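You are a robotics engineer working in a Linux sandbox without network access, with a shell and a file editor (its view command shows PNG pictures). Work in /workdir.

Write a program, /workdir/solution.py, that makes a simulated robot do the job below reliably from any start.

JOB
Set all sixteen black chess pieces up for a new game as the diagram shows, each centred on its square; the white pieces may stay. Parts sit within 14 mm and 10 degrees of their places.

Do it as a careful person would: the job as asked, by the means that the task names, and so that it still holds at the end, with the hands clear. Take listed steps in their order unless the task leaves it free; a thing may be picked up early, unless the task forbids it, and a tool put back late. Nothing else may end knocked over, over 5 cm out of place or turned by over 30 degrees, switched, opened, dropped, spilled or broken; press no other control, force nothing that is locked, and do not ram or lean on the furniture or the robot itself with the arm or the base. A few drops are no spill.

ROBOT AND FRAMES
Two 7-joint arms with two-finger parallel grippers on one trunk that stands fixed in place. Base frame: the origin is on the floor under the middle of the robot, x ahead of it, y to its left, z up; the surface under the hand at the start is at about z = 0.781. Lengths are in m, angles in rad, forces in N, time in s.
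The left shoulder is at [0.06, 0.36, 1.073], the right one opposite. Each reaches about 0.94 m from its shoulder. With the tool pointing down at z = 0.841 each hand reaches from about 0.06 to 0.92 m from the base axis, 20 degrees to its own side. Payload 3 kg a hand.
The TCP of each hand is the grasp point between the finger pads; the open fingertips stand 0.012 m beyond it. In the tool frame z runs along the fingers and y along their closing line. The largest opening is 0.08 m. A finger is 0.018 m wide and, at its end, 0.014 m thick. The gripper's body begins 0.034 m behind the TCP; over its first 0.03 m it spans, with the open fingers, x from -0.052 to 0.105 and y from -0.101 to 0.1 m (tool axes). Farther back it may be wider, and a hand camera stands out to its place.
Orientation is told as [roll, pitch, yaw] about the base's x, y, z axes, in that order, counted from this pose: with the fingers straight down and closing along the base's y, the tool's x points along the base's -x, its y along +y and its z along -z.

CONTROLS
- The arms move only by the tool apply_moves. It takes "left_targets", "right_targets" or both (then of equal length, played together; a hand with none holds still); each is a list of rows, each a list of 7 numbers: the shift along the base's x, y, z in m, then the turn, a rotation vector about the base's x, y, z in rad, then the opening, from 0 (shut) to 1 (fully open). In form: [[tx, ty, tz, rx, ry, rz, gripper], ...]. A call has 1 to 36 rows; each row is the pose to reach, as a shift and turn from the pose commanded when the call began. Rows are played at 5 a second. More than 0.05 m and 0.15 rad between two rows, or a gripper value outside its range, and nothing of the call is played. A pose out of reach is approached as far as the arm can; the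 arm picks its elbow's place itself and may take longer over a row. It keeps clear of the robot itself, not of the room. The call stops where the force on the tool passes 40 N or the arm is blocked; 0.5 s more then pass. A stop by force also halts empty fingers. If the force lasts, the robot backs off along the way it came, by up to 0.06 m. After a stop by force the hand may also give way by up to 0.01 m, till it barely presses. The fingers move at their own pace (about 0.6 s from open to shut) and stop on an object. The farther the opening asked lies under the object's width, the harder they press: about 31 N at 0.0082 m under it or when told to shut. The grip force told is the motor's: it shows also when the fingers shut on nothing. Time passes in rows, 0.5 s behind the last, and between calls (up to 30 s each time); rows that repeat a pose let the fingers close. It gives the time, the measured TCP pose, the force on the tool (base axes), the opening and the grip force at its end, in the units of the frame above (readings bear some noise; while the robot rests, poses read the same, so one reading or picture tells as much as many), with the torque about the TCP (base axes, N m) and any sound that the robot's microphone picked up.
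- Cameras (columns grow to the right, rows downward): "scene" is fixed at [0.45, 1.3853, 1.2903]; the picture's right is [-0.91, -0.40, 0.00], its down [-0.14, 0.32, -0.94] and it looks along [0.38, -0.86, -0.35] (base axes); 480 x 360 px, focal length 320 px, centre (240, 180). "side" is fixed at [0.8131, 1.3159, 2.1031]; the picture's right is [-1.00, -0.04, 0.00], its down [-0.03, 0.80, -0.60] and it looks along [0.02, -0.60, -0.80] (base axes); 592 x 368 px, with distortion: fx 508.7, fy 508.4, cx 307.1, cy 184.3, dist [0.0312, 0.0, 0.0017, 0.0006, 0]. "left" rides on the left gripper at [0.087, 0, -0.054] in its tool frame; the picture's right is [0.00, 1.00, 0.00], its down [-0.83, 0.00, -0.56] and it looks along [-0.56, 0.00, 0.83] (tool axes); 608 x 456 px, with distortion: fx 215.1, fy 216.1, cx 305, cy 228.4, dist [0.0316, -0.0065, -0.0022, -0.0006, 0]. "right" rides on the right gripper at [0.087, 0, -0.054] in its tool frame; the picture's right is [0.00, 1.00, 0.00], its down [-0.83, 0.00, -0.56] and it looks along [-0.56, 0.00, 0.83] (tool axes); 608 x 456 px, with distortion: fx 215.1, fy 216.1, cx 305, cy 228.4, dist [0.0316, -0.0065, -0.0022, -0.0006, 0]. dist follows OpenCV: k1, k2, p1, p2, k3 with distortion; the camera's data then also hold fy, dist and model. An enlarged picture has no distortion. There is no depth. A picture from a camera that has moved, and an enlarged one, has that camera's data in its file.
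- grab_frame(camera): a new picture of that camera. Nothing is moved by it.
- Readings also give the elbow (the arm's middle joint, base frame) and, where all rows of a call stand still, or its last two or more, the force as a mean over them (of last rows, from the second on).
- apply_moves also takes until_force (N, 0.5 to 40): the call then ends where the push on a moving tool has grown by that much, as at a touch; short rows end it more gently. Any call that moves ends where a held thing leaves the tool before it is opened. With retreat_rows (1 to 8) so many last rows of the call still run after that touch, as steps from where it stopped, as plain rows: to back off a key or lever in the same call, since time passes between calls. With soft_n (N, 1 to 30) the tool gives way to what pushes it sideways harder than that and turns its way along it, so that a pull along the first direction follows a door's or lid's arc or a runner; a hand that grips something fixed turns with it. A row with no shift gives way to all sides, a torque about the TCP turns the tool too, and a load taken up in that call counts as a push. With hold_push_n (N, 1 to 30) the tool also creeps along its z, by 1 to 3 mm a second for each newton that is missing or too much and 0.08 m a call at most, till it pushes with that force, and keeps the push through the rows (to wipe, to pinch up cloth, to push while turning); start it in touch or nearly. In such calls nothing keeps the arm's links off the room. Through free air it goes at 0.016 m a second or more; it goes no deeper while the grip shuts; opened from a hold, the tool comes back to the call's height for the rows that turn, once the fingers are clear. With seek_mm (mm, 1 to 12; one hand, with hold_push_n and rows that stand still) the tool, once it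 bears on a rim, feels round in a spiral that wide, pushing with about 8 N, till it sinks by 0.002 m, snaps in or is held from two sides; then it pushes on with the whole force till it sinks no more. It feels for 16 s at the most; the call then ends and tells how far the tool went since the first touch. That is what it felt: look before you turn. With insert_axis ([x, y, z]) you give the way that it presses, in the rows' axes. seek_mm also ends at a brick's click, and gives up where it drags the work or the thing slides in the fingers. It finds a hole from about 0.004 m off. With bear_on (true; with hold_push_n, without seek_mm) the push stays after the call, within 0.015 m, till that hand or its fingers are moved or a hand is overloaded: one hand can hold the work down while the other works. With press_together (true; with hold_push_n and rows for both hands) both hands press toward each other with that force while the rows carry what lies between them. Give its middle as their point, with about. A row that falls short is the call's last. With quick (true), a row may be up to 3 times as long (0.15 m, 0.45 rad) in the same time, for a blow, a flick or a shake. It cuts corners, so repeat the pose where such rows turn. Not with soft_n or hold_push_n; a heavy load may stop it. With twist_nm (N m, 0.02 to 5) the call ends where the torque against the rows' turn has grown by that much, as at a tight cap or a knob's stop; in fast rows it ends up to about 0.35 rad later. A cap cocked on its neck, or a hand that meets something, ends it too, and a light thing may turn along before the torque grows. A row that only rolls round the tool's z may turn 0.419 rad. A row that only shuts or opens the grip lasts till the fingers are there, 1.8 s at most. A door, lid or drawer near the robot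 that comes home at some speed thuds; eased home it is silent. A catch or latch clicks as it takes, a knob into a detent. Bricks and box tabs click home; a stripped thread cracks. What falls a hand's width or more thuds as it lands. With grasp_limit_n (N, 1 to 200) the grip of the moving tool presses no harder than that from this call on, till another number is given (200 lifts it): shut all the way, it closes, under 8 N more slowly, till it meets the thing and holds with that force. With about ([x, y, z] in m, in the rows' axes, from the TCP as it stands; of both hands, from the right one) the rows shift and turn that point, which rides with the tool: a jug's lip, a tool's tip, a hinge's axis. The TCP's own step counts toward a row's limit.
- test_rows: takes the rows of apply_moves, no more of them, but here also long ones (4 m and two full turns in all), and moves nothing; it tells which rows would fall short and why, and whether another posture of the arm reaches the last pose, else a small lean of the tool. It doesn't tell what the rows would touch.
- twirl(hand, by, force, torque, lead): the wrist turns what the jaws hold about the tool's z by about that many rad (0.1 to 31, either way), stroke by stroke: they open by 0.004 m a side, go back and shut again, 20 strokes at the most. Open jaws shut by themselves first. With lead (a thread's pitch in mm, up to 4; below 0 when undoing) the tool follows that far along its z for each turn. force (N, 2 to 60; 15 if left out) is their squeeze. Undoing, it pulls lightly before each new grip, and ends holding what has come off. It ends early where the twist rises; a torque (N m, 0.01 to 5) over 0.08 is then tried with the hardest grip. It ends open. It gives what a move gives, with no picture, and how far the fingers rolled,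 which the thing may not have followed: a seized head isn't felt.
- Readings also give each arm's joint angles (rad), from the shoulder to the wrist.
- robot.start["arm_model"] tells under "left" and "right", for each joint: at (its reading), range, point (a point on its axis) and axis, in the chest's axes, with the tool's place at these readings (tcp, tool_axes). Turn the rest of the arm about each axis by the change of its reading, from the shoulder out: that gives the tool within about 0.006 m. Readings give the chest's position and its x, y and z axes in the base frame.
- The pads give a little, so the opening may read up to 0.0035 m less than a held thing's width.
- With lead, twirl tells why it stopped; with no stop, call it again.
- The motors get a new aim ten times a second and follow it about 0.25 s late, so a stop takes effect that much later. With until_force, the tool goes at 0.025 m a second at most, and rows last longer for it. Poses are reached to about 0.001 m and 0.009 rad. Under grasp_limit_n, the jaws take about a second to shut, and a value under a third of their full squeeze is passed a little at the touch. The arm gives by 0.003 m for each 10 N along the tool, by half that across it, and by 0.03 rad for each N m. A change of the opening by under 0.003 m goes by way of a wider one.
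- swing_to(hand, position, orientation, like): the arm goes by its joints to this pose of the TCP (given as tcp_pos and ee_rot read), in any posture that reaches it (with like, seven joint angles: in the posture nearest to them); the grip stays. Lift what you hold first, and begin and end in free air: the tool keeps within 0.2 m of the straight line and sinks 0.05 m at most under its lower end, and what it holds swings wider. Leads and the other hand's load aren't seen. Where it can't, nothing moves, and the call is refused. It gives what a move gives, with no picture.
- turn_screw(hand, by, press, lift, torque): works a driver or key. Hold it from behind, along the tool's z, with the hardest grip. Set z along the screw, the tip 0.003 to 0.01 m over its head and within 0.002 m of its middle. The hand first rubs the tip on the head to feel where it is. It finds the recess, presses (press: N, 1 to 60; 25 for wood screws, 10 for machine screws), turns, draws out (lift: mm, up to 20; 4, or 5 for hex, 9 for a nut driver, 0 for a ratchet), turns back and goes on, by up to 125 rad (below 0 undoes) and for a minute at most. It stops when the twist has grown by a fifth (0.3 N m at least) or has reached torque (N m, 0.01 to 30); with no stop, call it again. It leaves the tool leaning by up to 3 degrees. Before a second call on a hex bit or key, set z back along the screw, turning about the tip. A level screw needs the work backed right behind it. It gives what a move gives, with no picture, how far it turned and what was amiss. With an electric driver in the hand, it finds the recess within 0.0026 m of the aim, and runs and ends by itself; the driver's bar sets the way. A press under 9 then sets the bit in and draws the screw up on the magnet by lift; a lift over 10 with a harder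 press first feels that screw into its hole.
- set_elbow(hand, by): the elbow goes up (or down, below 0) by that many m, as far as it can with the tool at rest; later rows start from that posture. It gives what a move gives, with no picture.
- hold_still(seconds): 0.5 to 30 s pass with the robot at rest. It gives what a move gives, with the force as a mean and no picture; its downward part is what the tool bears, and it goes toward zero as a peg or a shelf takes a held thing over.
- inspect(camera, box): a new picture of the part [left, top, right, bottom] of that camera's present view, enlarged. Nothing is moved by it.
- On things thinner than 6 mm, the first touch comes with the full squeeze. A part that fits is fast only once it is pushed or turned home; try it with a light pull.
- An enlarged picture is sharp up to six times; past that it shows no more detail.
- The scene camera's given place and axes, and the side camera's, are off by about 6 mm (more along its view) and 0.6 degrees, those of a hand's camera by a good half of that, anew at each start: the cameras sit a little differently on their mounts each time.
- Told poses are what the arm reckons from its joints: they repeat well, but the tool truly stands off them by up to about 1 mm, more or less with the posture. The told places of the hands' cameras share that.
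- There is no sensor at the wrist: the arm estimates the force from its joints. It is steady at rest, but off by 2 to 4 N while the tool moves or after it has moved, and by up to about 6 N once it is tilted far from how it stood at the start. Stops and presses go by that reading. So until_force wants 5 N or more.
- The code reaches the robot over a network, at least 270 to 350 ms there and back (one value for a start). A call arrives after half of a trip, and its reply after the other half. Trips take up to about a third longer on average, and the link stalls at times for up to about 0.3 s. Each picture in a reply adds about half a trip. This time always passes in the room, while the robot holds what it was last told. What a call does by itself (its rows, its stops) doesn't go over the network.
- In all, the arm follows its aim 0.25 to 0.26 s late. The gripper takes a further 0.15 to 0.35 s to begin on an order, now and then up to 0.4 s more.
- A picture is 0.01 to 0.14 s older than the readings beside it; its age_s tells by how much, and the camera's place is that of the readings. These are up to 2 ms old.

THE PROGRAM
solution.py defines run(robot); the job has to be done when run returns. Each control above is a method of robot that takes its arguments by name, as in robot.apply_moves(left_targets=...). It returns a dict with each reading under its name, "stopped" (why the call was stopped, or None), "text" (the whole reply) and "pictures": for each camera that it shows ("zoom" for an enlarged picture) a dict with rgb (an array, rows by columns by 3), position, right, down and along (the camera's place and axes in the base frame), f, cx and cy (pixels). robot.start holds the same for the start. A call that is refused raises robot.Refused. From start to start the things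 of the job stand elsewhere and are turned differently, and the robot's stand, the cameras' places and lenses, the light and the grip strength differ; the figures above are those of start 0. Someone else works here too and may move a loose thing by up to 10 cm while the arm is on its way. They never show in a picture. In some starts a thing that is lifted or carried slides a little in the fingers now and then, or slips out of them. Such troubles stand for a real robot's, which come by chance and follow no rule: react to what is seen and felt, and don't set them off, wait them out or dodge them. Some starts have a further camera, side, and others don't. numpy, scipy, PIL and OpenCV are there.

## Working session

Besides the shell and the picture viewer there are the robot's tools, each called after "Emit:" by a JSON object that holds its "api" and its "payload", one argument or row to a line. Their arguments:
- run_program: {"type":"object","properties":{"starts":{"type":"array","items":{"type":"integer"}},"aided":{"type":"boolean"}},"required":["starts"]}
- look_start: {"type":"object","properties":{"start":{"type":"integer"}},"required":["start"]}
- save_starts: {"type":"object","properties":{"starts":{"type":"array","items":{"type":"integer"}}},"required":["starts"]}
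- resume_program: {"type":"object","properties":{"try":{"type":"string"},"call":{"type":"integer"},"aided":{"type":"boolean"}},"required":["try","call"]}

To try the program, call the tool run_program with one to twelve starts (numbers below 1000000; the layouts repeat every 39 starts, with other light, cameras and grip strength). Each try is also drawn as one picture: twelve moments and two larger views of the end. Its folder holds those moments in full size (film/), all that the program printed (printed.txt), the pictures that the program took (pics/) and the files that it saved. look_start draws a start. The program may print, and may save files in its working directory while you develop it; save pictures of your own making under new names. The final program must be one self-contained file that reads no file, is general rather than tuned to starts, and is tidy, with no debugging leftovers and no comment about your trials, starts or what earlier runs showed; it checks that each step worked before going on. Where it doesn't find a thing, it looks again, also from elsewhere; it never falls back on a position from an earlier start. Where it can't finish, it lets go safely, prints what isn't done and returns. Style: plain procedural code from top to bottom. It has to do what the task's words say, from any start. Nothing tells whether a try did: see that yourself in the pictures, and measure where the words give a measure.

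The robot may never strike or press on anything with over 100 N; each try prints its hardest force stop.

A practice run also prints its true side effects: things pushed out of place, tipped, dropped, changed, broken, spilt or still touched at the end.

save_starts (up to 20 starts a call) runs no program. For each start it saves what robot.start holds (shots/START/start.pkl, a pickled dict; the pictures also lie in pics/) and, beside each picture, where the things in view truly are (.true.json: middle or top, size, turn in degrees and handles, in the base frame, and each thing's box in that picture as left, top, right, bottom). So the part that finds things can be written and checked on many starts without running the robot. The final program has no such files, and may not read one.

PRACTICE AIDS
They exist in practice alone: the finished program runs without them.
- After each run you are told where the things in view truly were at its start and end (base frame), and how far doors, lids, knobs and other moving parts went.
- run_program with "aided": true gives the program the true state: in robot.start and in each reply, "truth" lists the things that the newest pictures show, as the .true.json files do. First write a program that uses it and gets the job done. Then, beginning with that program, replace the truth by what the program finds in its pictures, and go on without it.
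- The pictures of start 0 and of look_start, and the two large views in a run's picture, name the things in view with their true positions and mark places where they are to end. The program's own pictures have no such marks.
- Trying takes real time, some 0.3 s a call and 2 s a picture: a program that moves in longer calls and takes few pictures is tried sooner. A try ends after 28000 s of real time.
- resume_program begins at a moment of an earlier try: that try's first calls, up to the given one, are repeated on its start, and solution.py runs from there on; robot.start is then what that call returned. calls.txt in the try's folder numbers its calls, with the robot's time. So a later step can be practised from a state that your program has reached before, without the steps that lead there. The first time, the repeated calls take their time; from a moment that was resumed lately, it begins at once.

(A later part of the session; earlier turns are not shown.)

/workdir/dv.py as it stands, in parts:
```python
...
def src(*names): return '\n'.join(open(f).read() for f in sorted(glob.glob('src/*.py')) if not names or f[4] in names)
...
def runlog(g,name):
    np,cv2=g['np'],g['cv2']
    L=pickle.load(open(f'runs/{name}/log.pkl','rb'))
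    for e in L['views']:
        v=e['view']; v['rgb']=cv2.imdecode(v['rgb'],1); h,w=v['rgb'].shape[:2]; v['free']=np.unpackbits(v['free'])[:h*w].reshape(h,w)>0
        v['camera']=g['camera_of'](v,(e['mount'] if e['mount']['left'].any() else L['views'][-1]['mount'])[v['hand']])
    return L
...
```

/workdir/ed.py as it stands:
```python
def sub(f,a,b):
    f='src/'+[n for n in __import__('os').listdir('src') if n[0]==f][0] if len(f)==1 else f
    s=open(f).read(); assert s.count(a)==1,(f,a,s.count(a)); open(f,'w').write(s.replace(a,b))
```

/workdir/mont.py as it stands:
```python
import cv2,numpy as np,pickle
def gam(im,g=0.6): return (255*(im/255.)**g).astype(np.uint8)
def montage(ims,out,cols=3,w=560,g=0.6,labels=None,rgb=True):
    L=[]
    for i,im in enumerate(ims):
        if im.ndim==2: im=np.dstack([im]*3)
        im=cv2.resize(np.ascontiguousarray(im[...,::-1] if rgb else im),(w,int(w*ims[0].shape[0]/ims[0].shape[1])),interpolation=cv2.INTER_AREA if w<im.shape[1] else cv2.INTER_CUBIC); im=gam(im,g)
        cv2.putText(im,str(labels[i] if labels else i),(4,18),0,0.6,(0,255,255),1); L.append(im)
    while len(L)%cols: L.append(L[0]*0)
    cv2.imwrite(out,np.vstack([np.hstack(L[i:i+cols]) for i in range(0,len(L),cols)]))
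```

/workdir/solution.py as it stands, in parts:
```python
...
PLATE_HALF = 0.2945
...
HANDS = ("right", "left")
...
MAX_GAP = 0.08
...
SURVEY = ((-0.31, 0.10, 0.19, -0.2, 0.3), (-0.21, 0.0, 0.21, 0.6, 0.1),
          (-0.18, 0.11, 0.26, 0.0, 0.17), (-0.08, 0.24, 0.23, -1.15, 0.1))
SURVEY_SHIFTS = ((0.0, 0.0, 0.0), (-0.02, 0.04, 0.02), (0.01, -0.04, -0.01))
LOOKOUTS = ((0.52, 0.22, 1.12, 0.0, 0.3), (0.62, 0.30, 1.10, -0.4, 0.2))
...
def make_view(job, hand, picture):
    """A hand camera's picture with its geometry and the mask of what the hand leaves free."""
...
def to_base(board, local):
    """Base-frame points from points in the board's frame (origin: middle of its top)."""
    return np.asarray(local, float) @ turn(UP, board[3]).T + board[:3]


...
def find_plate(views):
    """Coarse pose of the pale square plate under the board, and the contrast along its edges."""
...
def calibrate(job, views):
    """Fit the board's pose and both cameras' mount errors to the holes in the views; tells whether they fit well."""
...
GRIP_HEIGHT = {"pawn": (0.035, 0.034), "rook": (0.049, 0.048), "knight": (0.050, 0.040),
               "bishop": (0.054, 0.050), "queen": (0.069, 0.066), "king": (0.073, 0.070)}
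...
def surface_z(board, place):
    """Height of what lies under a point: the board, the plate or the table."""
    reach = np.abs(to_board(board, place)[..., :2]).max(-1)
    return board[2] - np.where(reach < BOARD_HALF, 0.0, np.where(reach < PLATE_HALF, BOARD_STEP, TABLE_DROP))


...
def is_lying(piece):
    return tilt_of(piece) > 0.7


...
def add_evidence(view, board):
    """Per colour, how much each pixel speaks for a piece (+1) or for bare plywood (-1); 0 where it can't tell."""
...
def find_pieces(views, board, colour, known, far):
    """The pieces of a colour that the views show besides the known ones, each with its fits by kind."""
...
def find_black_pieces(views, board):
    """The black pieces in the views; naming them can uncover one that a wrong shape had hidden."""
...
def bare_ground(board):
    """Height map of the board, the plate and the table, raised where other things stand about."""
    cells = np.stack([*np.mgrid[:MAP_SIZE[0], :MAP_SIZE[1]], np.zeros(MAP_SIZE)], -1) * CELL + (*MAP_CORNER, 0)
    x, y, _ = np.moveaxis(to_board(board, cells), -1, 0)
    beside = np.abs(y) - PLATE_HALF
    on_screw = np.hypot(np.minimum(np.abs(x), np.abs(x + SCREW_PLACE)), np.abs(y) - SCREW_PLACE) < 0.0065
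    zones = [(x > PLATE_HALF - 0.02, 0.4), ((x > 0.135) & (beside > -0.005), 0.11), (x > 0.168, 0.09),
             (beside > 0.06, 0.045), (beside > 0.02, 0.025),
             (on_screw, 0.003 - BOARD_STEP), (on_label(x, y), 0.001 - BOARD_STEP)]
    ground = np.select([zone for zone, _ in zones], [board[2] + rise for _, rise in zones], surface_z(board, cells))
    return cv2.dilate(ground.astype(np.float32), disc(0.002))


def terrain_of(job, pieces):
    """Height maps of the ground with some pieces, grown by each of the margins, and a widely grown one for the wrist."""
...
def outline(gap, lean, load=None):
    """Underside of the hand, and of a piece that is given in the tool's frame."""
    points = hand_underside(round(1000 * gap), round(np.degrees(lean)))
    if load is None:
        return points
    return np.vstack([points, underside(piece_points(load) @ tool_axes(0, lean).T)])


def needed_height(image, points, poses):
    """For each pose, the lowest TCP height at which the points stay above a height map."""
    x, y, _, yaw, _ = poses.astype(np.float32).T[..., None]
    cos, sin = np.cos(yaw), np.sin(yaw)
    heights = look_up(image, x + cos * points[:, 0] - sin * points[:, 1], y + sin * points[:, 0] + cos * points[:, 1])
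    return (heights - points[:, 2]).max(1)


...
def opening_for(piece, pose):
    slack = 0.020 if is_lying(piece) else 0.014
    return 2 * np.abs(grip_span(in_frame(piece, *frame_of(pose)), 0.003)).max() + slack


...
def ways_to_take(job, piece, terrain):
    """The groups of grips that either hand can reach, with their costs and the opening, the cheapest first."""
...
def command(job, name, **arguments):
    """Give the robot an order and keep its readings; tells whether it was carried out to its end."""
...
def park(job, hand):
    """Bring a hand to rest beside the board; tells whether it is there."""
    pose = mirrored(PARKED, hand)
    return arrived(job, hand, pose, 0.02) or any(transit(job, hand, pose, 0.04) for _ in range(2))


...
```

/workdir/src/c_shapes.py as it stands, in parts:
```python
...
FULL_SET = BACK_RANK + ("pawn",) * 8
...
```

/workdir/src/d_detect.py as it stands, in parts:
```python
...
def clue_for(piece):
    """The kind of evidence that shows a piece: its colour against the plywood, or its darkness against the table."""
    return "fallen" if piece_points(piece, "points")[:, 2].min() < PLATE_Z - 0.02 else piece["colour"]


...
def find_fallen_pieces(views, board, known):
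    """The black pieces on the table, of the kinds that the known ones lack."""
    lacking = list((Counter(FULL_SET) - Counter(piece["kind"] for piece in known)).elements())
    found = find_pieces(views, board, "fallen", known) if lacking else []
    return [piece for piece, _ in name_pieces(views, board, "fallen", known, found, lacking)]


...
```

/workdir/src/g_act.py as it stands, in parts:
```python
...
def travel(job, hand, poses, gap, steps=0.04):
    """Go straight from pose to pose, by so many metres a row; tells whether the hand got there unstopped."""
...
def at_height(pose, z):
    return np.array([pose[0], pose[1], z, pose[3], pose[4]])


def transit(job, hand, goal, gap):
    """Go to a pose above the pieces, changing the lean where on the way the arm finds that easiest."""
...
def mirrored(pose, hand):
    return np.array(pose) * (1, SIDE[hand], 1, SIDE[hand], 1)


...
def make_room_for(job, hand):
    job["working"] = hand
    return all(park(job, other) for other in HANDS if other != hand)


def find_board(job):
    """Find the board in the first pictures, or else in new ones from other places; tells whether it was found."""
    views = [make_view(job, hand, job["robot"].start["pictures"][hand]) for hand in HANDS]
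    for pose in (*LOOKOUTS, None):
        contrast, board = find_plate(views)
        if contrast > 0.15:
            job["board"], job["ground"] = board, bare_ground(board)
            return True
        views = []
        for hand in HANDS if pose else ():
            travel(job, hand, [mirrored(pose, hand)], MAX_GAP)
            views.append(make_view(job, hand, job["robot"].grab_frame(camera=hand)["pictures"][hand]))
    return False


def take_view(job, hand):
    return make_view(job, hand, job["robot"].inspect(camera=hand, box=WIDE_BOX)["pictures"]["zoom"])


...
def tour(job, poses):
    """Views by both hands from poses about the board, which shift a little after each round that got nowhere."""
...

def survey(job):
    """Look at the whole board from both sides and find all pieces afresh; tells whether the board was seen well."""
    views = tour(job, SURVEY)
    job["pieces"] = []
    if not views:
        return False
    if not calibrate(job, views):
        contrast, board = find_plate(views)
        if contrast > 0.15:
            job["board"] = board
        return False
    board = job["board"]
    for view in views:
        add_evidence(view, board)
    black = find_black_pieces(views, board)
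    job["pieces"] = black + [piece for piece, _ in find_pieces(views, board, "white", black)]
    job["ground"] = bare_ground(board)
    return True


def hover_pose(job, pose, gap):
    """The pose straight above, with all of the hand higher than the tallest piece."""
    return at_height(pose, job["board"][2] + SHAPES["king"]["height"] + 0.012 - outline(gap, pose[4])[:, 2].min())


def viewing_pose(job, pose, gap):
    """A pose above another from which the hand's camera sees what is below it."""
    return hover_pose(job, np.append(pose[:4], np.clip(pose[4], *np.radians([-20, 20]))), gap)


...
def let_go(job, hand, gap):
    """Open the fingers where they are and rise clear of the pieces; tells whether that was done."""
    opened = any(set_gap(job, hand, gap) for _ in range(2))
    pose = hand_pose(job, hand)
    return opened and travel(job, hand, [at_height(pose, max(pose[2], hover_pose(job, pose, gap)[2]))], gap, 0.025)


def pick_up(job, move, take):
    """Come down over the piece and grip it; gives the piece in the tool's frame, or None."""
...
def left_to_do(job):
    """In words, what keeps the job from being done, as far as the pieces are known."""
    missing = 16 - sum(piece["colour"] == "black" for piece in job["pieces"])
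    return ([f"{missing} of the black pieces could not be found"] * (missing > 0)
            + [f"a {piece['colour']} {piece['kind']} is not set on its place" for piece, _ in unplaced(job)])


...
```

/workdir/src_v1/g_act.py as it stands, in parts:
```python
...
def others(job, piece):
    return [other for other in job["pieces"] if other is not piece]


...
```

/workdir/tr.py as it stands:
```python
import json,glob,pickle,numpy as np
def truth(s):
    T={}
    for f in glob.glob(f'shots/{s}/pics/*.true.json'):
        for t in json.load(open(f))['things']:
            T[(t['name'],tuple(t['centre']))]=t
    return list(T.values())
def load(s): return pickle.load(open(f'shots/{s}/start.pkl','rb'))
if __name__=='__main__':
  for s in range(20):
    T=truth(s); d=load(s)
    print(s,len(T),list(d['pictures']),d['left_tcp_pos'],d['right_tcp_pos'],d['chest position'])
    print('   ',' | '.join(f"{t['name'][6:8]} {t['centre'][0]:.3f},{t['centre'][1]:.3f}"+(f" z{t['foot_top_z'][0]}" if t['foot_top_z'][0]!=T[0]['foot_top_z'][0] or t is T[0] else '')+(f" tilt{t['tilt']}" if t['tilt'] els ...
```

```bash
cd /workdir && python - <<'E'
from ed import sub
s=open('src/g_act.py').read()
a=s.index('def survey(job)'); b=s.index('def hover_pose')
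s=s[:a]+'''def survey(job):
    """Find all pieces afresh, from further places if some are missing; tells whether the board was seen well."""
    views, job["pieces"] = [], []
    for poses in (SURVEY, SEARCH):
        views += tour(job, poses)
        if not (views and calibrate(job, views)):
            adopt_board(job, views)
            return False
        for view in views:
            add_evidence(view, job["board"])
        black = find_black_pieces(views, job["board"])
        if len(black) == len(FULL_SET):
            break
    black += find_fallen_pieces(views, job["board"], black)
    job["pieces"] = black + [piece for piece, _ in find_pieces(views, job["board"], "white", black)]
    job["ground"] = bare_ground(job["board"])
    return True


'''+s[b:]
a=s.index('def find_board(job)'); b=s.index('def take_view')
s=s[:a]+'''def adopt_board(job, views):
    """Take the board's rough pose from some views; tells whether they show it."""
    contrast, board = find_plate(views) if views else (0.0, None)
    if contrast > 0.15:
        job["board"], job["ground"] = board, bare_ground(board)
    return contrast > 0.15


def find_board(job):
    """Find the board in the first pictures, or else in new ones from other places; tells whether it was found."""
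    if adopt_board(job, [make_view(job, hand, job["robot"].start["pictures"][hand]) for hand in HANDS]):
        return True
    for pose in LOOKOUTS:
        views = []
        for hand in HANDS:
            travel(job, hand, [mirrored(pose, hand)], MAX_GAP)
            views.append(make_view(job, hand, job["robot"].grab_frame(camera=hand)["pictures"][hand]))
        if adopt_board(job, views):
            return True
    return False


'''+s[b:]
open('src/g_act.py','w').write(s)
sub('g','missing = 16 - sum','missing = len(FULL_SET) - sum')
sub('a','SURVEY_SHIFTS =','''SEARCH = ((-0.05, 0.05, 0.24, -0.5, 0.0), (-0.13, 0.33, 0.17, 0.0, 0.0),
          (-0.41, 0.19, 0.16, -0.3, 0.0), (-0.33, 0.08, 0.17, 0.0, -0.2))
SURVEY_SHIFTS =''')
sub('f','''    beside = np.abs(y) - PLATE_HALF
''','')
sub('f','''    zones = [(x > PLATE_HALF - 0.02, 0.4), ((x > 0.135) & (beside > -0.005), 0.11), (x > 0.168, 0.09),
             (beside > 0.06, 0.045), (beside > 0.02, 0.025),
''','''    zones = [(x > PLATE_HALF - 0.02, 0.4), ((x > 0.135) & (np.abs(y) > PLATE_HALF - 0.005), 0.11), (x > 0.168, 0.09),
             (y > PLATE_HALF + 0.055, 0.045), (y > PLATE_HALF + 0.02, 0.025),
''')
sub('f','''    slack = 0.020 if is_lying(piece) else 0.014
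''','''    slack = (0.020 if is_lying(piece) else 0.014) + 0.008 * (clue_for(piece) == "fallen")
''')
E
cat > exp_fall.py <<'E'

_plain_set_up = set_up_pieces
def set_up_pieces(job):
    survey(job); b = job["board"]; rng = np.random.default_rng(int(abs(job["robot"].start["left_tcp_pos"][0]) * 1e4))
    for k in range(3):
        spot = [(rng.uniform(-0.36, -0.31), rng.uniform(-0.25, 0.22)), (rng.uniform(-0.25, -0.05), rng.uniform(-0.32, -0.31)), (rng.uniform(-0.24, -0.12), rng.uniform(-0.2, 0.2))][k]
        if k == 1 and rng.random() < 0.5: continue
        hand = "right" if spot[1] < 0 else "left"; best = None
        for i in rng.permutation(len(job["pieces"])):
            piece = job["pieces"][i]
            if piece["colour"] == "black" and not is_lying(piece):
                W = [w for w in ways_to_take(job, piece, terrain_of(job, others(job, piece))) if w["hand"] == hand and abs(w["poses"][0, 4]) < 0.2]
                if W and W[0]["costs"].min() < 4: best = piece, W[0]; break
        if not best: continue
        piece, w = best; take = w["poses"][np.argmin(w["costs"])]; make_room_for(job, hand)
        transit(job, hand, viewing_pose(job, take, w["opening"]), w["opening"])
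        load = pick_up(job, dict(hand=hand, opening=w["opening"], piece=piece), take)
        job["pieces"] = others(job, piece)
        if load is None: let_go(job, hand, 0.04); continue
        travel(job, hand, [at_height(take, 0.95)], 0.0)
        q = np.array([*to_base(b, (*spot, 0))[:2], 0, rng.uniform(-1, 1), 0.5]); p = to_base(b, (*spot, 0))
        q[2] = max(needed_height(terrain_of(job, job["pieces"])["maps"][0], outline(0.04, 0.5, load), q[None])[0] + 0.02, surface_z(b, p) + GRIP_HEIGHT[piece["kind"]][0] + 0.02)
        transit(job, hand, q, 0.0); let_go(job, hand, 0.04)
    _plain_set_up(job)
E
cat src/*.py exp_fall.py devtail.py > solution.py; python -c "import solution"
cat > st.py <<'E'
# summary of true end states from the last aided truth / printed logs
import sys,glob
for d in sys.argv[1:]:
    print(d, open(d+'/printed.txt').read().strip()[-300:])
E
ls runs/011_start0
```

```text
calls.txt
dev.txt
film
film.png
log.pkl
pics
printed.txt
solution.py
```

Emit:
{"api": "run_program", "payload": {
  "starts": [10,12,14,15,16,17],
  "aided": true
}}

```text
start 10: the program ran to its end; ended at 1211 s after 493 calls; force stops 0; side effects: none; picture: runs/012_start10/film.png
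truly, at the start (base frame, m): black rook middle [0.77, 0.009, 0.818], turned 91.0 degrees; black knight middle [0.781, 0.125, 0.82], turned 16.0 degrees; black bishop middle [0.825, -0.009, 0.824], turned -1.0 degrees; black queen middle [0.845, -0.07, 0.829], turned 5.0 degrees; black king middle [0.643, 0.054, 0.834], turned -26.0 degrees; black bishop middle [0.646, -0.135, 0.824], turned -67.0 degrees; black knight middle [0.72, -0.169, 0.82], turned -10.0 degrees; black rook middle [0.634, -0.075, 0.818], turned -85.0 degrees; black pawn middle [0.724, 0.148, 0.813], turned -83.0 degrees; black pawn middle [0.704, 0.098, 0.813], turned -94.0 degrees; black pawn middle [0.71, 0.033, 0.813], turned -113.0 degrees; black pawn middle [0.713, -0.028, 0.813], turned -94.0 degrees; black pawn middle [0.795, -0.067, 0.813], turned -37.0 degrees; black pawn middle [0.796, -0.247, 0.813], turned 127.0 degrees; black pawn middle [0.775, -0.2, 0.813], turned -102.0 degrees; black pawn middle [0.74, -0.25, 0.813], turned -91.0 degrees
truly, at the end (base frame, m): black rook middle [0.612, 0.138, 0.818], turned 77.0 degrees; black knight middle [0.488, -0.05, 0.779], turned -4.0 degrees; black bishop middle [0.613, 0.029, 0.824], turned -46.0 degrees; black queen middle [0.613, -0.023, 0.829], turned 80.0 degrees; black king middle [0.61, -0.076, 0.834], turned -25.0 degrees; black bishop middle [0.611, -0.131, 0.824], turned -67.0 degrees; black knight middle [0.612, -0.183, 0.82], turned 93.0 degrees; black rook middle [0.611, -0.24, 0.818], turned -85.0 degrees; black pawn middle [0.667, 0.14, 0.813], turned -83.0 degrees; black pawn middle [0.665, -0.076, 0.813], turned -2.0 degrees; black pawn middle [0.666, 0.086, 0.813], turned -111.0 degrees; black pawn middle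 [0.665, 0.031, 0.813], turned -139.0 degrees; black pawn middle [0.667, -0.024, 0.813], turned -112.0 degrees; black pawn middle [0.668, -0.183, 0.814], turned 126.0 degrees; black pawn middle [0.666, -0.131, 0.813], turned -102.0 degrees; black pawn middle [0.667, -0.24, 0.813], turned -92.0 degrees
Not done: a black knight is not set on its place.
surveys 9 moves 17 failed 0 sounds 0 stops 2 elbow 1.1261 flip 60

start 12: the program ran to its end; ended at 917 s after 396 calls; force stops 0; side effects: none; picture: runs/012_start12/film.png
truly, at the start (base frame, m): black rook middle [0.772, 0.05, 0.818], turned 152.0 degrees; black knight middle [0.78, 0.209, 0.82], turned 108.0 degrees; black bishop middle [0.824, 0.043, 0.824], turned 16.0 degrees; black queen middle [0.835, -0.058, 0.829], turned -123.0 degrees; black king middle [0.594, 0.136, 0.834], turned -150.0 degrees; black bishop middle [0.648, -0.101, 0.824], turned -122.0 degrees; black knight middle [0.719, -0.153, 0.82], turned -11.0 degrees; black rook middle [0.603, -0.033, 0.818], turned -100.0 degrees; black pawn middle [0.73, 0.2, 0.813], turned -96.0 degrees; black pawn middle [0.705, 0.144, 0.813], turned -88.0 degrees; black pawn middle [0.704, 0.09, 0.813], turned -86.0 degrees; black pawn middle [0.688, 0.032, 0.813], turned -113.0 degrees; black pawn middle [0.782, -0.014, 0.813], turned -91.0 degrees; black pawn middle [0.777, -0.195, 0.813], turned -84.0 degrees; black pawn middle [0.794, -0.147, 0.813], turned -89.0 degrees; black pawn middle [0.698, -0.2, 0.813], turned 94.0 degrees
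truly, at the end (base frame, m): black rook middle [0.61, 0.188, 0.818], turned 76.0 degrees; black knight middle [0.611, 0.133, 0.82], turned 93.0 degrees; black bishop middle [0.61, 0.079, 0.824], turned -59.0 degrees; black queen middle [0.61, 0.028, 0.829], turned -33.0 degrees; black king middle [0.612, -0.029, 0.834], turned 150.0 degrees; black bishop middle [0.612, -0.082, 0.824], turned -120.0 degrees; black knight middle [0.612, -0.133, 0.82], turned 97.0 degrees; black rook middle [0.611, -0.189, 0.818], turned -100.0 degrees; black pawn middle [0.663, -0.133, 0.814], turned 176.0 degrees; black pawn middle [0.664, 0.189, 0.813], turned -88.0 degrees; black pawn middle [0.664, 0.135, 0.813], turned -86.0 degrees; black pawn middle [0.665, 0.08, 0.813], turned -115.0 degrees; black pawn middle [0.664, 0.027, 0.813], turned 45.0 degrees; black pawn middle [0.664, -0.081, 0.813], turned -85.0 degrees; black pawn middle [0.664, -0.026, 0.813], turned -89.0 degrees; black pawn middle [0.665, -0.189, 0.813], turned 94.0 degrees
All sixteen black pieces stand on their squares.
surveys 6 moves 30 failed 3 sounds 0 stops 3 elbow 1.135 flip 2

start 14: the program ran to its end; ended at 1499 s after 570 calls; force stops 1, the hardest at 40 N; side effects: none; picture: runs/012_start14/film.png
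truly, at the start (base frame, m): black rook middle [0.789, 0.086, 0.818], turned -96.0 degrees; black knight middle [0.773, 0.189, 0.82], turned -84.0 degrees; black bishop middle [0.834, 0.029, 0.824], turned 3.0 degrees; black queen middle [0.829, -0.035, 0.829], turned 154.0 degrees; black king middle [0.638, 0.128, 0.834], turned -67.0 degrees; black bishop middle [0.632, -0.084, 0.824], turned -37.0 degrees; black knight middle [0.701, -0.119, 0.82], turned -24.0 degrees; black rook middle [0.542, -0.001, 0.794], turned -92.0 degrees; black pawn middle [0.703, 0.195, 0.813], turned -84.0 degrees; black pawn middle [0.736, 0.136, 0.813], turned -90.0 degrees; black pawn middle [0.712, 0.091, 0.813], turned -81.0 degrees; black pawn middle [0.744, 0.022, 0.813], turned -160.0 degrees; black pawn middle [0.773, -0.039, 0.813], turned -93.0 degrees; black pawn middle [0.773, -0.195, 0.813], turned -98.0 degrees; black pawn middle [0.801, -0.14, 0.813], turned -8.0 degrees; black pawn middle [0.718, -0.185, 0.813], turned -35.0 degrees
truly, at the end (base frame, m): black rook middle [0.608, 0.189, 0.818], turned -155.0 degrees; black knight middle [0.609, 0.14, 0.82], turned 91.0 degrees; black bishop middle [0.608, 0.081, 0.824], turned -87.0 degrees; black queen middle [0.612, 0.027, 0.829], turned -115.0 degrees; black king middle [0.612, -0.028, 0.834], turned -67.0 degrees; black bishop middle [0.611, -0.082, 0.824], turned -38.0 degrees; black knight middle [0.612, -0.131, 0.82], turned 90.0 degrees; black rook middle [0.613, -0.189, 0.818], turned -24.0 degrees; black pawn middle [0.662, 0.189, 0.813], turned -85.0 degrees; black pawn middle [0.666, 0.08, 0.813], turned 128.0 degrees; black pawn middle [0.663, 0.136, 0.813], turned -81.0 degrees; black pawn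 middle [0.665, 0.027, 0.813], turned 170.0 degrees; black pawn middle [0.664, -0.028, 0.813], turned 145.0 degrees; black pawn middle [0.668, -0.135, 0.814], turned -98.0 degrees; black pawn middle [0.807, -0.31, 0.76], turned -104.0 degrees; black pawn middle [0.666, -0.08, 0.813], turned -35.0 degrees
Not done: a black pawn is not set on its place.
surveys 10 moves 22 failed 1 sounds 0 stops 0 elbow 1.1321 flip 145

start 15: the program ran to its end; ended at 556 s after 239 calls; force stops 0; side effects: none; picture: runs/012_start15/film.png
truly, at the start (base frame, m): black rook middle [0.777, 0.108, 0.818], turned -135.0 degrees; black knight middle [0.799, 0.227, 0.82], turned -17.0 degrees; black bishop middle [0.83, 0.088, 0.824], turned 10.0 degrees; black queen middle [0.84, 0.026, 0.829], turned -58.0 degrees; black king middle [0.631, 0.172, 0.834], turned 87.0 degrees; black bishop middle [0.653, -0.062, 0.824], turned 88.0 degrees; black knight middle [0.727, -0.082, 0.82], turned -15.0 degrees; black rook middle [0.587, 0.011, 0.818], turned -165.0 degrees; black pawn middle [0.719, 0.239, 0.813], turned -91.0 degrees; black pawn middle [0.696, 0.174, 0.813], turned -6.0 degrees; black pawn middle [0.713, 0.118, 0.813], turned -89.0 degrees; black pawn middle [0.725, 0.072, 0.813], turned -95.0 degrees; black pawn middle [0.774, 0.036, 0.813], turned -77.0 degrees; black pawn middle [0.787, -0.143, 0.813], turned -95.0 degrees; black pawn middle [0.785, -0.086, 0.813], turned -114.0 degrees; black pawn middle [0.723, -0.15, 0.813], turned -95.0 degrees
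truly, at the end (base frame, m): black rook middle [0.611, -0.14, 0.818], turned -179.0 degrees; black knight middle [0.611, 0.187, 0.82], turned 82.0 degrees; black bishop middle [0.61, 0.13, 0.824], turned -49.0 degrees; black queen middle [0.611, 0.077, 0.829], turned -148.0 degrees; black king middle [0.611, 0.023, 0.834], turned 102.0 degrees; black bishop middle [0.611, -0.032, 0.824], turned 88.0 degrees; black knight middle [0.611, -0.082, 0.82], turned 93.0 degrees; black rook middle [0.61, 0.245, 0.818], turned 68.0 degrees; black pawn middle [0.666, 0.239, 0.813], turned -91.0 degrees; black pawn middle [0.666, 0.186, 0.813], turned -6.0 degrees; black pawn middle [0.665, 0.131, 0.813], turned -89.0 degrees; black pawn middle [0.665, 0.076, 0.813], turned -95.0 degrees; black pawn middle [0.664, 0.021, 0.813], turned 178.0 degrees; black pawn middle [0.667, -0.089, 0.814], turned -94.0 degrees; black pawn middle [0.667, -0.032, 0.813], turned -98.0 degrees; black pawn middle [0.666, -0.14, 0.813], turned -96.0 degrees
All sixteen black pieces stand on their squares.
surveys 3 moves 17 failed 0 sounds 0 stops 0 elbow 1.1289 flip 0

start 16: the program ran to its end; ended at 746 s after 316 calls; force stops 0; side effects: none; picture: runs/012_start16/film.png
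truly, at the start (base frame, m): black rook middle [0.769, 0.093, 0.818], turned -91.0 degrees; black knight middle [0.806, 0.193, 0.82], turned 44.0 degrees; black bishop middle [0.819, 0.054, 0.824], turned -44.0 degrees; black queen middle [0.826, -0.016, 0.829], turned -92.0 degrees; black king middle [0.598, 0.164, 0.834], turned 31.0 degrees; black bishop middle [0.65, -0.078, 0.824], turned 5.0 degrees; black knight middle [0.709, -0.122, 0.82], turned -11.0 degrees; black rook middle [0.591, -0.032, 0.818], turned -22.0 degrees; black pawn middle [0.749, 0.176, 0.813], turned 12.0 degrees; black pawn middle [0.699, 0.124, 0.813], turned -80.0 degrees; black pawn middle [0.724, 0.078, 0.813], turned -88.0 degrees; black pawn middle [0.703, 0.032, 0.813], turned -103.0 degrees; black pawn middle [0.776, -0.015, 0.813], turned -84.0 degrees; black pawn middle [0.765, -0.197, 0.813], turned 19.0 degrees; black pawn middle [0.783, -0.133, 0.813], turned -91.0 degrees; black pawn middle [0.687, -0.174, 0.813], turned -91.0 degrees
truly, at the end (base frame, m): black rook middle [0.612, 0.187, 0.818], turned -106.0 degrees; black knight middle [0.611, 0.136, 0.82], turned 87.0 degrees; black bishop middle [0.611, 0.081, 0.824], turned -104.0 degrees; black queen middle [0.611, 0.026, 0.829], turned -2.0 degrees; black king middle [0.611, -0.028, 0.834], turned 13.0 degrees; black bishop middle [0.612, -0.082, 0.824], turned 5.0 degrees; black knight middle [0.611, -0.132, 0.82], turned 92.0 degrees; black rook middle [0.611, -0.189, 0.818], turned -16.0 degrees; black pawn middle [0.665, 0.188, 0.813], turned 11.0 degrees; black pawn middle [0.666, 0.133, 0.813], turned -80.0 degrees; black pawn middle [0.666, 0.079, 0.813], turned -74.0 degrees; black pawn middle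 [0.67, 0.027, 0.813], turned -17.0 degrees; black pawn middle [0.665, -0.028, 0.813], turned 141.0 degrees; black pawn middle [0.666, -0.19, 0.813], turned 19.0 degrees; black pawn middle [0.665, -0.082, 0.813], turned -75.0 degrees; black pawn middle [0.667, -0.138, 0.814], turned -92.0 degrees
All sixteen black pieces stand on their squares.
surveys 5 moves 19 failed 2 sounds 0 stops 4 elbow 1.114 flip 21

start 17: the program ran to its end; ended at 609 s after 257 calls; force stops 0; side effects: none; picture: runs/012_start17/film.png
truly, at the start (base frame, m): black rook middle [0.778, 0.144, 0.818], turned -80.0 degrees; black knight middle [0.798, 0.226, 0.82], turned -122.0 degrees; black bishop middle [0.832, 0.088, 0.824], turned 10.0 degrees; black queen middle [0.835, 0.034, 0.829], turned -77.0 degrees; black king middle [0.519, 0.168, 0.793], turned 88.0 degrees; black bishop middle [0.648, -0.062, 0.824], turned -163.0 degrees; black knight middle [0.727, -0.08, 0.82], turned -14.0 degrees; black rook middle [0.592, 0.053, 0.818], turned -92.0 degrees; black pawn middle [0.693, 0.259, 0.813], turned 94.0 degrees; black pawn middle [0.718, 0.177, 0.813], turned -91.0 degrees; black pawn middle [0.725, 0.125, 0.813], turned -99.0 degrees; black pawn middle [0.715, 0.079, 0.813], turned -90.0 degrees; black pawn middle [0.78, 0.035, 0.813], turned -74.0 degrees; black pawn middle [0.76, -0.216, 0.791], turned 34.0 degrees; black pawn middle [0.792, -0.105, 0.813], turned -79.0 degrees; black pawn middle [0.721, -0.144, 0.813], turned -93.0 degrees
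truly, at the end (base frame, m): black rook middle [0.613, 0.238, 0.818], turned -64.0 degrees; black knight middle [0.612, 0.188, 0.82], turned 90.0 degrees; black bishop middle [0.61, 0.13, 0.824], turned -50.0 degrees; black queen middle [0.61, 0.078, 0.829], turned -166.0 degrees; black king middle [0.61, 0.023, 0.834], turned 84.0 degrees; black bishop middle [0.607, -0.027, 0.824], turned 26.0 degrees; black knight middle [0.61, -0.081, 0.82], turned 93.0 degrees; black rook middle [0.611, -0.139, 0.818], turned -92.0 degrees; black pawn middle [0.666, 0.239, 0.813], turned 95.0 degrees; black pawn middle [0.665, 0.187, 0.813], turned -91.0 degrees; black pawn middle [0.666, 0.13, 0.813], turned -99.0 degrees; black pawn middle [0.664, 0.076, 0.813], turned -91.0 degrees; black pawn middle [0.67, -0.033, 0.813], turned -122.0 degrees; black pawn middle [0.665, -0.138, 0.813], turned -34.0 degrees; black pawn middle [0.666, 0.024, 0.813], turned -79.0 degrees; black pawn middle [0.668, -0.085, 0.814], turned -93.0 degrees
All sixteen black pieces stand on their squares.
surveys 3 moves 18 failed 0 sounds 0 stops 0 elbow 1.1179 flip 1
```

```bash
cd /workdir && for s in 10 12 14 16; do echo "=== $s"; grep -v '^    q \|^    b' runs/012_start$s/dev.txt | grep -E 'SURVEY|FAILED|travel|MOVE.*(lie|stand)|pick False|confirm v[0-9]+ False' | cut -c1-250 | head -40; done
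```

```text
=== 10
[31s #20] SURVEY True views 0.. board [ 0.801 -0.049  0.791 -0.   ] cpu 11 black 16 todo 16
[160s #73] SURVEY True views 8.. board [ 0.801 -0.049  0.791  0.   ] cpu 41 black 16 todo 16
[160s #73] MOVE bking [-157.4, 104.8, 0.0] tilt 0 stand right -> [-255.0, 81.0] yaw 0>0 lean 0>0 cost 0.1
[241s #97] MOVE bpawn [-87.0, 22.8, 0.0] tilt 0 stand left -> [-27.0, 81.0] yaw -30>-30 lean 10>10 cost 1.0
[282s #114] MOVE bpawn [-129.4, -31.0, 13.5] tilt 100 az 77 stand left -> [-135.0, -27.0] yaw 77>-90 lean -48>39 cost 10.4
[597s #264] SURVEY True views 58.. board [ 0.801 -0.049  0.791 -0.   ] cpu 34 black 16 todo 1
[686s #302] SURVEY True views 74.. board [ 0.801 -0.049  0.791 -0.   ] cpu 32 black 16 todo 1
[754s #323]     travel False left stopped None at [ 0.757 -0.018  1.02  -0.567  0.01 ] goal [ 0.761 -0.039  1.021 -0.496  0.   ] gap 0.08 F [1.6, 0.1, 0.1] q [ 0.42  1.11  0.28  0.47 -0.26  1.57 -0.02] | ['left hand out of reach, approached as far as
[783s #340] SURVEY True views 90.. board [ 0.801 -0.049  0.791  0.   ] cpu 30 black 16 todo 1
[869s #378] SURVEY True views 106.. board [ 0.801 -0.049  0.791  0.001] cpu 31 black 16 todo 1
[962s #416] SURVEY True views 122.. board [ 0.801 -0.049  0.791 -0.   ] cpu 44 black 16 todo 1
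[1040s #437]     travel False left stopped None at [ 0.757 -0.02   1.019 -0.564  0.014] goal [ 0.761 -0.039  1.021 -0.5    0.   ] gap 0.08 F [0.7, 0.0, 0.0] q [ 0.48  1.12  0.05  0.44 -0.04  1.57 -0.06] | ['left hand out of reach, approached as far a
[1068s #454] SURVEY True views 138.. board [ 0.801 -0.049  0.791 -0.001] cpu 46 black 16 todo 1
[1176s #492] SURVEY True views 154.. board [ 0.801 -0.049  0.791  0.001] cpu 47 black 16 todo 1
=== 12
[34s #20] SURVEY True views 0.. board [ 0.8   -0.001  0.791  0.001] cpu 11 black 16 todo 16
[158s #73] SURVEY True views 8.. board [ 0.8   -0.     0.791  0.001] cpu 40 black 16 todo 16
[158s #73] MOVE bpawn [-370.3, 49.5, -27.5] tilt 100 az 78 lie right -> [-255.0, 135.0] yaw 78>135 lean -12>-12 cost 10.9
[192s #75] MOVE bpawn [-370.9, 52.3, -27.5] tilt 100 az 82 lie right -> [-255.0, -27.0] yaw 82>135 lean -12>-12 cost 10.8
[212s #83] MOVE bpawn [-229.0, -40.6, 3.5] tilt 100 az 150 stand right -> [-135.0, -135.0] yaw 150>120 lean -48>39 cost 7.5
[265s #106]     travel True right stopped None at [ 0.612 -0.024  0.878  2.625 -0.004] goal [ 0.61  -0.027  0.864  2.618  0.   ] gap 0.0023 F [-2.0, 5.7, 25.3] q [-0.18  0.73  0.82  1.81 -0.67  0.9  -1.67] | []
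[407s #174]     travel False right stopped stopped in row 7 (right hand): the held thing left the tool; the commanded pose is now the measured one at [ 0.661 -0.026  0.898  0.413 -0.174] goal [ 0.611 -0.135  0.84   1.572 -0.175] gap 0.0 F [-0.1, 0.9,
[410s #176]   FAILED
[442s #195] SURVEY True views 48.. board [ 0.799 -0.001  0.791 -0.   ] cpu 10 black 16 todo 7
[442s #195] MOVE bking [-192.6, -19.7, 0.0] tilt 0 stand left -> [-255.0, -81.0] yaw -60>-60 lean 0>0 cost 0.0
[469s #203] MOVE bbishop [-190.5, -78.5, 0.0] tilt 0 stand left -> [-189.0, -135.0] yaw -45>-45 lean 0>0 cost 0.0
[482s #208]     travel False left stopped None at [ 0.612 -0.136  0.86  -0.784  0.005] goal [ 0.61  -0.135  0.845 -0.785  0.   ] gap 0.0059 F [-4.5, 2.9, 26.0] q [ 0.39  0.92  0.48  1.32 -0.46  1.01  0.17] | []
[486s #210]     travel False left stopped None at [ 0.61  -0.135  0.886 -0.783 -0.   ] goal [ 0.612 -0.136  0.901 -0.784  0.007] gap 0.0289 F [-2.0, -0.8, -0.4] q [ 0.38  0.87  0.5   1.33 -0.43  1.04  0.16] | []
[486s #210]   FAILED
[519s #229] SURVEY True views 59.. board [ 0.8   -0.     0.791  0.001] cpu 10 black 16 todo 8
[519s #229] MOVE bpawn [-136.2, 80.7, 0.0] tilt 0 stand right -> [-189.0, 81.0] yaw 75>75 lean 0>0 cost 0.0
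[547s #237] MOVE bknight [-72.3, 3.4, 15.4] tilt 99 az -177 lie right -> [-135.0, -27.0] yaw 183>135 lean -12>-12 cost 14.8
[555s #240] MOVE bknight [-76.5, 13.8, 15.4] tilt 99 az -159 lie right -> [-255.0, -27.0] yaw 201>135 lean -12>-12 cost 19.6
    confirm v71 False shift [0. 0.] purity 0.25 stray 29 bknight [-234.5, -47.7, 4.9] tilt 99 az 135  TRUE black knight d [-6.4  9.1 -5.8] yaw -68.0 tilt 86
[574s #248]   FAILED
[609s #268] SURVEY True views 72.. board [ 0.8   -0.001  0.791 -0.   ] cpu 12 black 16 todo 9
[609s #268] MOVE bknight [-266.3, -12.5, 4.4] tilt 85 az -56 lie right -> [-135.0, 27.0] yaw 124>-45 lean 0>0 cost 18.5
[651s #279] MOVE bknight [-112.6, 9.3, 14.4] tilt 84 az 136 lie right -> [-189.0, 27.0] yaw -44>45 lean -12>-12 cost 9.7
[672s #287] MOVE bknight [-169.6, 50.2, 13.9] tilt 83 az -136 stand left -> [-189.0, 27.0] yaw -136>-135 lean -35>35 cost 6.6
[902s #395] SURVEY True views 104.. board [ 0.8   -0.     0.791  0.001] cpu 11 black 16 todo 0
=== 14
[36s #20] SURVEY True views 0.. board [ 0.8    0.001  0.791 -0.   ] cpu 15 black 16 todo 16
[194s #82] SURVEY True views 8.. board [0.799 0.002 0.791 0.001] cpu 47 black 16 todo 16
[194s #82] MOVE brook [-232.8, 0.1, 4.6] tilt 95 az 177 lie right -> [-255.0, -135.0] yaw -3>45 lean -12>-12 cost 9.4
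[227s #84] MOVE brook [-236.2, 0.3, 4.6] tilt 95 az 173 stand right -> [-189.0, -189.0] yaw 173>135 lean -42>40 cost 8.6
[236s #87] MOVE brook [-235.4, -0.1, 4.6] tilt 95 az 179 lie right -> [-255.0, 135.0] yaw 179>135 lean 12>12 cost 8.8
    pick False err [-0.2 -0.4 -0.2] [-0.2 -0. ] gap 27.3 exp 20.0 F [1.3, -1.1, 1.8] q [ 0.01  0.74  0.66  1.93 -0.43  0.81 -2.21]
[250s #93]   FAILED
[332s #132] SURVEY True views 27.. board [0.799 0.002 0.791 0.002] cpu 36 black 16 todo 16
[332s #132] MOVE brook [-232.0, 0.7, 4.6] tilt 95 az 175 lie right -> [-255.0, -135.0] yaw -5>45 lean -12>-12 cost 9.4
[372s #140] MOVE brook [-232.3, -117.3, 4.6] tilt 95 az -141 stand left -> [-189.0, -189.0] yaw -141>-120 lean -48>34 cost 5.5
[402s #152] MOVE bking [-162.2, 128.7, 0.0] tilt 0 stand left -> [-81.0, 135.0] yaw -120>-120 lean 0>0 cost 0.1
[419s #160] MOVE bknight [-102.1, -117.6, 0.0] tilt 0 az -24 stand right -> [-27.0, -27.0] yaw -24>-15 lean 10>10 cost 1.2
[458s #178] MOVE bpawn [-180.2, -141.9, 13.5] tilt 100 az 7 stand right -> [-255.0, -81.0] yaw 187>105 lean 25>-62 cost 8.3
[831s #341] SURVEY True views 81.. board [ 0.799  0.001  0.791 -0.001] cpu 34 black 16 todo 1
[923s #379] SURVEY True views 97.. board [ 0.8    0.001  0.791 -0.   ] cpu 35 black 16 todo 1
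[1026s #417] SURVEY True views 113.. board [0.799 0.001 0.791 0.   ] cpu 57 black 16 todo 1
[1133s #455] SURVEY True views 129.. board [ 0.8    0.001  0.791 -0.   ] cpu 43 black 16 todo 1
[1239s #493] SURVEY True views 145.. board [ 0.8    0.001  0.791 -0.   ] cpu 59 black 16 todo 1
[1353s #531] SURVEY True views 161.. board [0.8   0.001 0.791 0.001] cpu 65 black 16 todo 1
[1464s #569] SURVEY True views 177.. board [ 0.8    0.001  0.791 -0.   ] cpu 56 black 16 todo 1
=== 16
[33s #20] SURVEY True views 0.. board [ 0.801 -0.001  0.791  0.007] cpu 12 black 16 todo 16
[92s #38]     travel False left stopped None at [ 0.761  0.039  0.945 -0.002  0.157] goal [ 0.776 -0.015  0.902  0.     0.175] gap 0.0287 F [0.6, -0.9, -1.9] q [ 2.86 -1.44 -1.57  1.22 -1.57  1.52  0.93] | ['left hand out of reach, approached as far 
[93s #39]     travel False left stopped None at [ 0.761  0.039  0.945 -0.002  0.157] goal [ 0.776 -0.015  0.826  0.     0.175] gap 0.0287 F [0.7, -0.4, -2.1] q [ 2.86 -1.44 -1.57  1.22 -1.57  1.52  0.93] | ['left hand out of reach, approached as far 
    pick False err [-14.8  53.9 119. ] [-0.1 -1. ] gap 28.7 exp 14.8 F [0.7, -0.4, -2.1] q [ 2.86 -1.44 -1.57  1.22 -1.57  1.52  0.93]
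[166s #72]     travel False left stopped None at [ 0.744  0.075  1.029 -0.473 -0.003] goal [ 0.75   0.049  1.031 -0.497  0.   ] gap 0.0796 F [-1.1, -1.5, 0.6] q [ 2.85 -1.21 -1.66  1.12 -1.2   1.65  0.35] | ['left hand out of reach, approached as far
[174s #79] SURVEY True views 8.. board [ 0.801 -0.001  0.791 -0.   ] cpu 40 black 16 todo 16
[203s #80]     travel False left stopped None at [ 0.614 -0.045  0.946 -0.207 -0.038] goal [ 0.65  -0.078  0.901 -0.262  0.   ] gap 0.0279 F [-1.3, -1.8, -1.2] q [ 2.86 -1.39 -1.56  1.5  -1.36  1.61  1.01] | ['left hand out of reach, approached as fa
[203s #80]   FAILED
[276s #118] SURVEY True views 24.. board [ 0.8   -0.001  0.791  0.001] cpu 35 black 16 todo 16
    confirm v46 False shift [0. 0.] purity -0.98 stray 1178 brook [-209.2, -30.5, 0.0] tilt 0  TRUE black bishop d [-20.9  50.3  -6.5] yaw 5.0 tilt 0
[363s #148]   FAILED
[436s #186] SURVEY True views 47.. board [ 0.8   -0.001  0.791  0.   ] cpu 27 black 16 todo 13
[731s #315] SURVEY True views 90.. board [ 0.801 -0.001  0.791  0.005] cpu 12 black 16 todo 0
```

```bash
cd /workdir && sed -n '30,42p' runs/012_start16/calls.txt | cut -c1-160; grep -A8 '236s #87' runs/012_start14/dev.txt | cut -c1-260; cat > q11.py <<'E'
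from dv import *
exec(src('a','b','c','d','e','f'))
np.set_printoptions(suppress=True,linewidth=200,precision=3)
from tr import load
def state(name,i):
    L=runlog(globals(),name); e=L['views'][i]
    return {'board':e['board'],'ground':bare_ground(e['board']),'pieces':e['pieces'],'failures':[],'working':'right','reading':load(0),'mount':e['mount']},L
if __name__=='__main__':
  for name in ('012_start10','012_start14'):
    l=[x for x in open(f'runs/{name}/dev.txt') if x.startswith('    b')][-1]; print([x for x in l.split('|') if '-41.0' in x or '-27.' in x or '-2' in x.split(',')[2][:4]])
E
python q11.py
cat > exp_swing.py <<'E'

def run(robot):
    job = {"robot": robot, "reading": robot.start, "board": np.array([0.8, 0, 0.791, 0]), "working": "left"}
    job["ground"] = bare_ground(job["board"])
    print(np.round(job["reading"]["left_joint angles"], 2), job["reading"]["left_elbow"])
    print(park(job, "left"), np.round(job["reading"]["left_joint angles"], 2), job["reading"]["left_elbow"], job["reading"]["t"])
    r = job["reading"]
    ok = command(job, "swing_to", hand="left", position=r["left_tcp_pos"], orientation=r["left_ee_rot"], like=[0.08, -0.374, 0.127, 2.417, 0.052, 1.096, 0.175])
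    print(ok, job["reading"]["text"][:900])
E
cat src/*.py exp_swing.py > solution.py
```

```text
30 72.0 s apply_moves
31 74.4 s apply_moves
32 75.9 s apply_moves
33 77.3 s apply_moves
34 81.6 s apply_moves
35 83.0 s apply_moves
36 84.5 s apply_moves
37 87.6 s apply_moves
38 92.0 s apply_moves
39 93.1 s apply_moves
40 94.5 s apply_moves
41 95.6 s apply_moves
42 96.8 s set_elbow
[236s #87] MOVE brook [-235.4, -0.1, 4.6] tilt 95 az 179 lie right -> [-255.0, 135.0] yaw 179>135 lean 12>12 cost 8.8
    confirm v26 True shift [ 1.8 -0.5] purity 0.97 stray 37 brook [-233.6, -0.6, 4.6] tilt 95 az 178  TRUE black rook d [-2.5  2.9 -0.7] yaw -92.0 tilt 94
    pick False err [-0.2 -0.4 -0.2] [-0.2 -0. ] gap 27.3 exp 20.0 F [1.3, -1.1, 1.8] q [ 0.01  0.74  0.66  1.93 -0.43  0.81 -2.21]
    letgo at [-281.6, 0.6, 5.9] [177.9  12. ] gap 27.3 F [1.3, -1.1, 1.8] q [ 0.01  0.74  0.66  1.93 -0.43  0.81 -2.21]
[250s #93]   FAILED
[332s #132] SURVEY True views 27.. board [0.799 0.002 0.791 0.002] cpu 36 black 16 todo 16
    bqueen [28.4, -34.2, 0.0] tilt 0 | brook [-232.0, 0.7, 4.6] tilt 95 az 175 | brook [-11.0, 87.1, 0.0] tilt 0 | bbishop [33.0, 29.2, 0.0] tilt 0 | bking [-162.2, 128.7, 0.0] tilt 0 | bknight [-27.2, 191.2, 0.0] tilt 0 az -85 | bknight [-102.1, -117.6, 0.0] 
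    q [array([-0.32, -0.08,  0.83,  2.35,  0.19,  1.03,  0.4 ]), array([-0.37,  0.25, -0.1 ,  1.96,  0.04,  0.94, -0.49])]
[332s #132] MOVE brook [-232.0, 0.7, 4.6] tilt 95 az 175 lie right -> [-255.0, -135.0] yaw -5>45 lean -12>-12 cost 9.4
[' bknight [-311.5, -8.1, -25.4] tilt 102 az 123 ', ' wpawn [-27.0, -82.0, 0.0] tilt 0 ']
[' bpawn [-15.1, -312.5, -27.5] tilt 100 az 4 ', ' wpawn [-27.0, -82.0, 0.0] tilt 0 ']
```

Emit:
{"api": "resume_program", "payload": {
  "try": "012_start16",
  "call": 38
}}

```text
start 16: the program ran to its end; ended at 101 s after 2 calls; force stops 0; side effects: none; picture: runs/013_start16/film.png
truly, at the start (base frame, m): black rook middle [0.769, 0.093, 0.818], turned -91.0 degrees; black knight middle [0.806, 0.193, 0.82], turned 44.0 degrees; black bishop middle [0.819, 0.054, 0.824], turned -44.0 degrees; black queen middle [0.826, -0.016, 0.829], turned -92.0 degrees; black king middle [0.598, 0.164, 0.834], turned 31.0 degrees; black bishop middle [0.65, -0.078, 0.824], turned 5.0 degrees; black knight middle [0.709, -0.122, 0.82], turned -11.0 degrees; black rook middle [0.591, -0.032, 0.818], turned -22.0 degrees; black pawn middle [0.749, 0.176, 0.813], turned 12.0 degrees; black pawn middle [0.699, 0.124, 0.813], turned -80.0 degrees; black pawn middle [0.724, 0.078, 0.813], turned -88.0 degrees; black pawn middle [0.703, 0.032, 0.813], turned -103.0 degrees; black pawn middle [0.776, -0.015, 0.813], turned -84.0 degrees; black pawn middle [0.765, -0.197, 0.813], turned 19.0 degrees; black pawn middle [0.783, -0.133, 0.813], turned -91.0 degrees; black pawn middle [0.687, -0.174, 0.813], turned -91.0 degrees
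truly, at the end (base frame, m): black rook middle [0.769, 0.093, 0.818], turned -91.0 degrees; black knight middle [0.806, 0.193, 0.82], turned 44.0 degrees; black bishop middle [0.819, 0.054, 0.824], turned -44.0 degrees; black queen middle [0.826, -0.016, 0.829], turned -92.0 degrees; black king middle [0.711, -0.323, 0.793], turned 13.0 degrees; black bishop middle [0.65, -0.078, 0.824], turned 5.0 degrees; black knight middle [0.709, -0.122, 0.82], turned -11.0 degrees; black rook middle [0.591, -0.032, 0.818], turned -22.0 degrees; black pawn middle [0.749, 0.176, 0.813], turned 12.0 degrees; black pawn middle [0.699, 0.124, 0.813], turned -80.0 degrees; black pawn middle [0.724, 0.078, 0.813], turned -88.0 degrees; black pawn middle [0.477, 0.047, 0.772], turned -16.0 degrees; black pawn middle [0.776, -0.015, 0.813], turned -84.0 degrees; black pawn middle [0.765, -0.197, 0.813], turned 19.0 degrees; black pawn middle [0.783, -0.133, 0.813], turned -91.0 degrees; black pawn middle [0.687, -0.174, 0.813], turned -91.0 degrees
[ 2.86 -1.44 -1.57  1.22 -1.57  1.52  0.93] [0.3839, 0.369, 1.114]
True [ 1.52 -1.41 -1.4   1.86 -1.37  1.68  0.26] [0.127, 0.6731, 1.138] 96.2
True t: 100.7
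left_tcp_pos: [0.5994, 0.6293, 0.9903]
left_ee_rot: [0.005, -0.004, 0.002]
left_force: [-1.0, -0.2, 0.3]
left_torque: [-0.04, -0.11, 0.02]
left_finger_gap: 0.0395
left_gripper_force: 0.0
left_joint angles: [-0.529, 0.244, 0.07, 1.967, -0.024, 0.927, -0.443]
left_elbow: [0.1981, 0.4341, 1.3599]
right_tcp_pos: [0.6003, -0.6294, 0.9903]
right_ee_rot: [0.007, -0.005, 0.0]
right_force: [0.7, 2.3, 0.8]
right_torque: [-0.22, 0.21, -0.04]
right_finger_gap: 0.0395
right_gripper_force: 0.1
right_joint angles: [-0.604, 0.25, 0.147, 1.96, -0.033, 0.932, -0.442]
right_elbow: [0.196, -0.4391, 1.359]
chest position: [0.0, 0.0001, 1.0727]
chest axes: [[1.0, 0.0, 0.0], [0.0, 1.0, -0.0001], [0.0, 0.0001, 1.0]]
```

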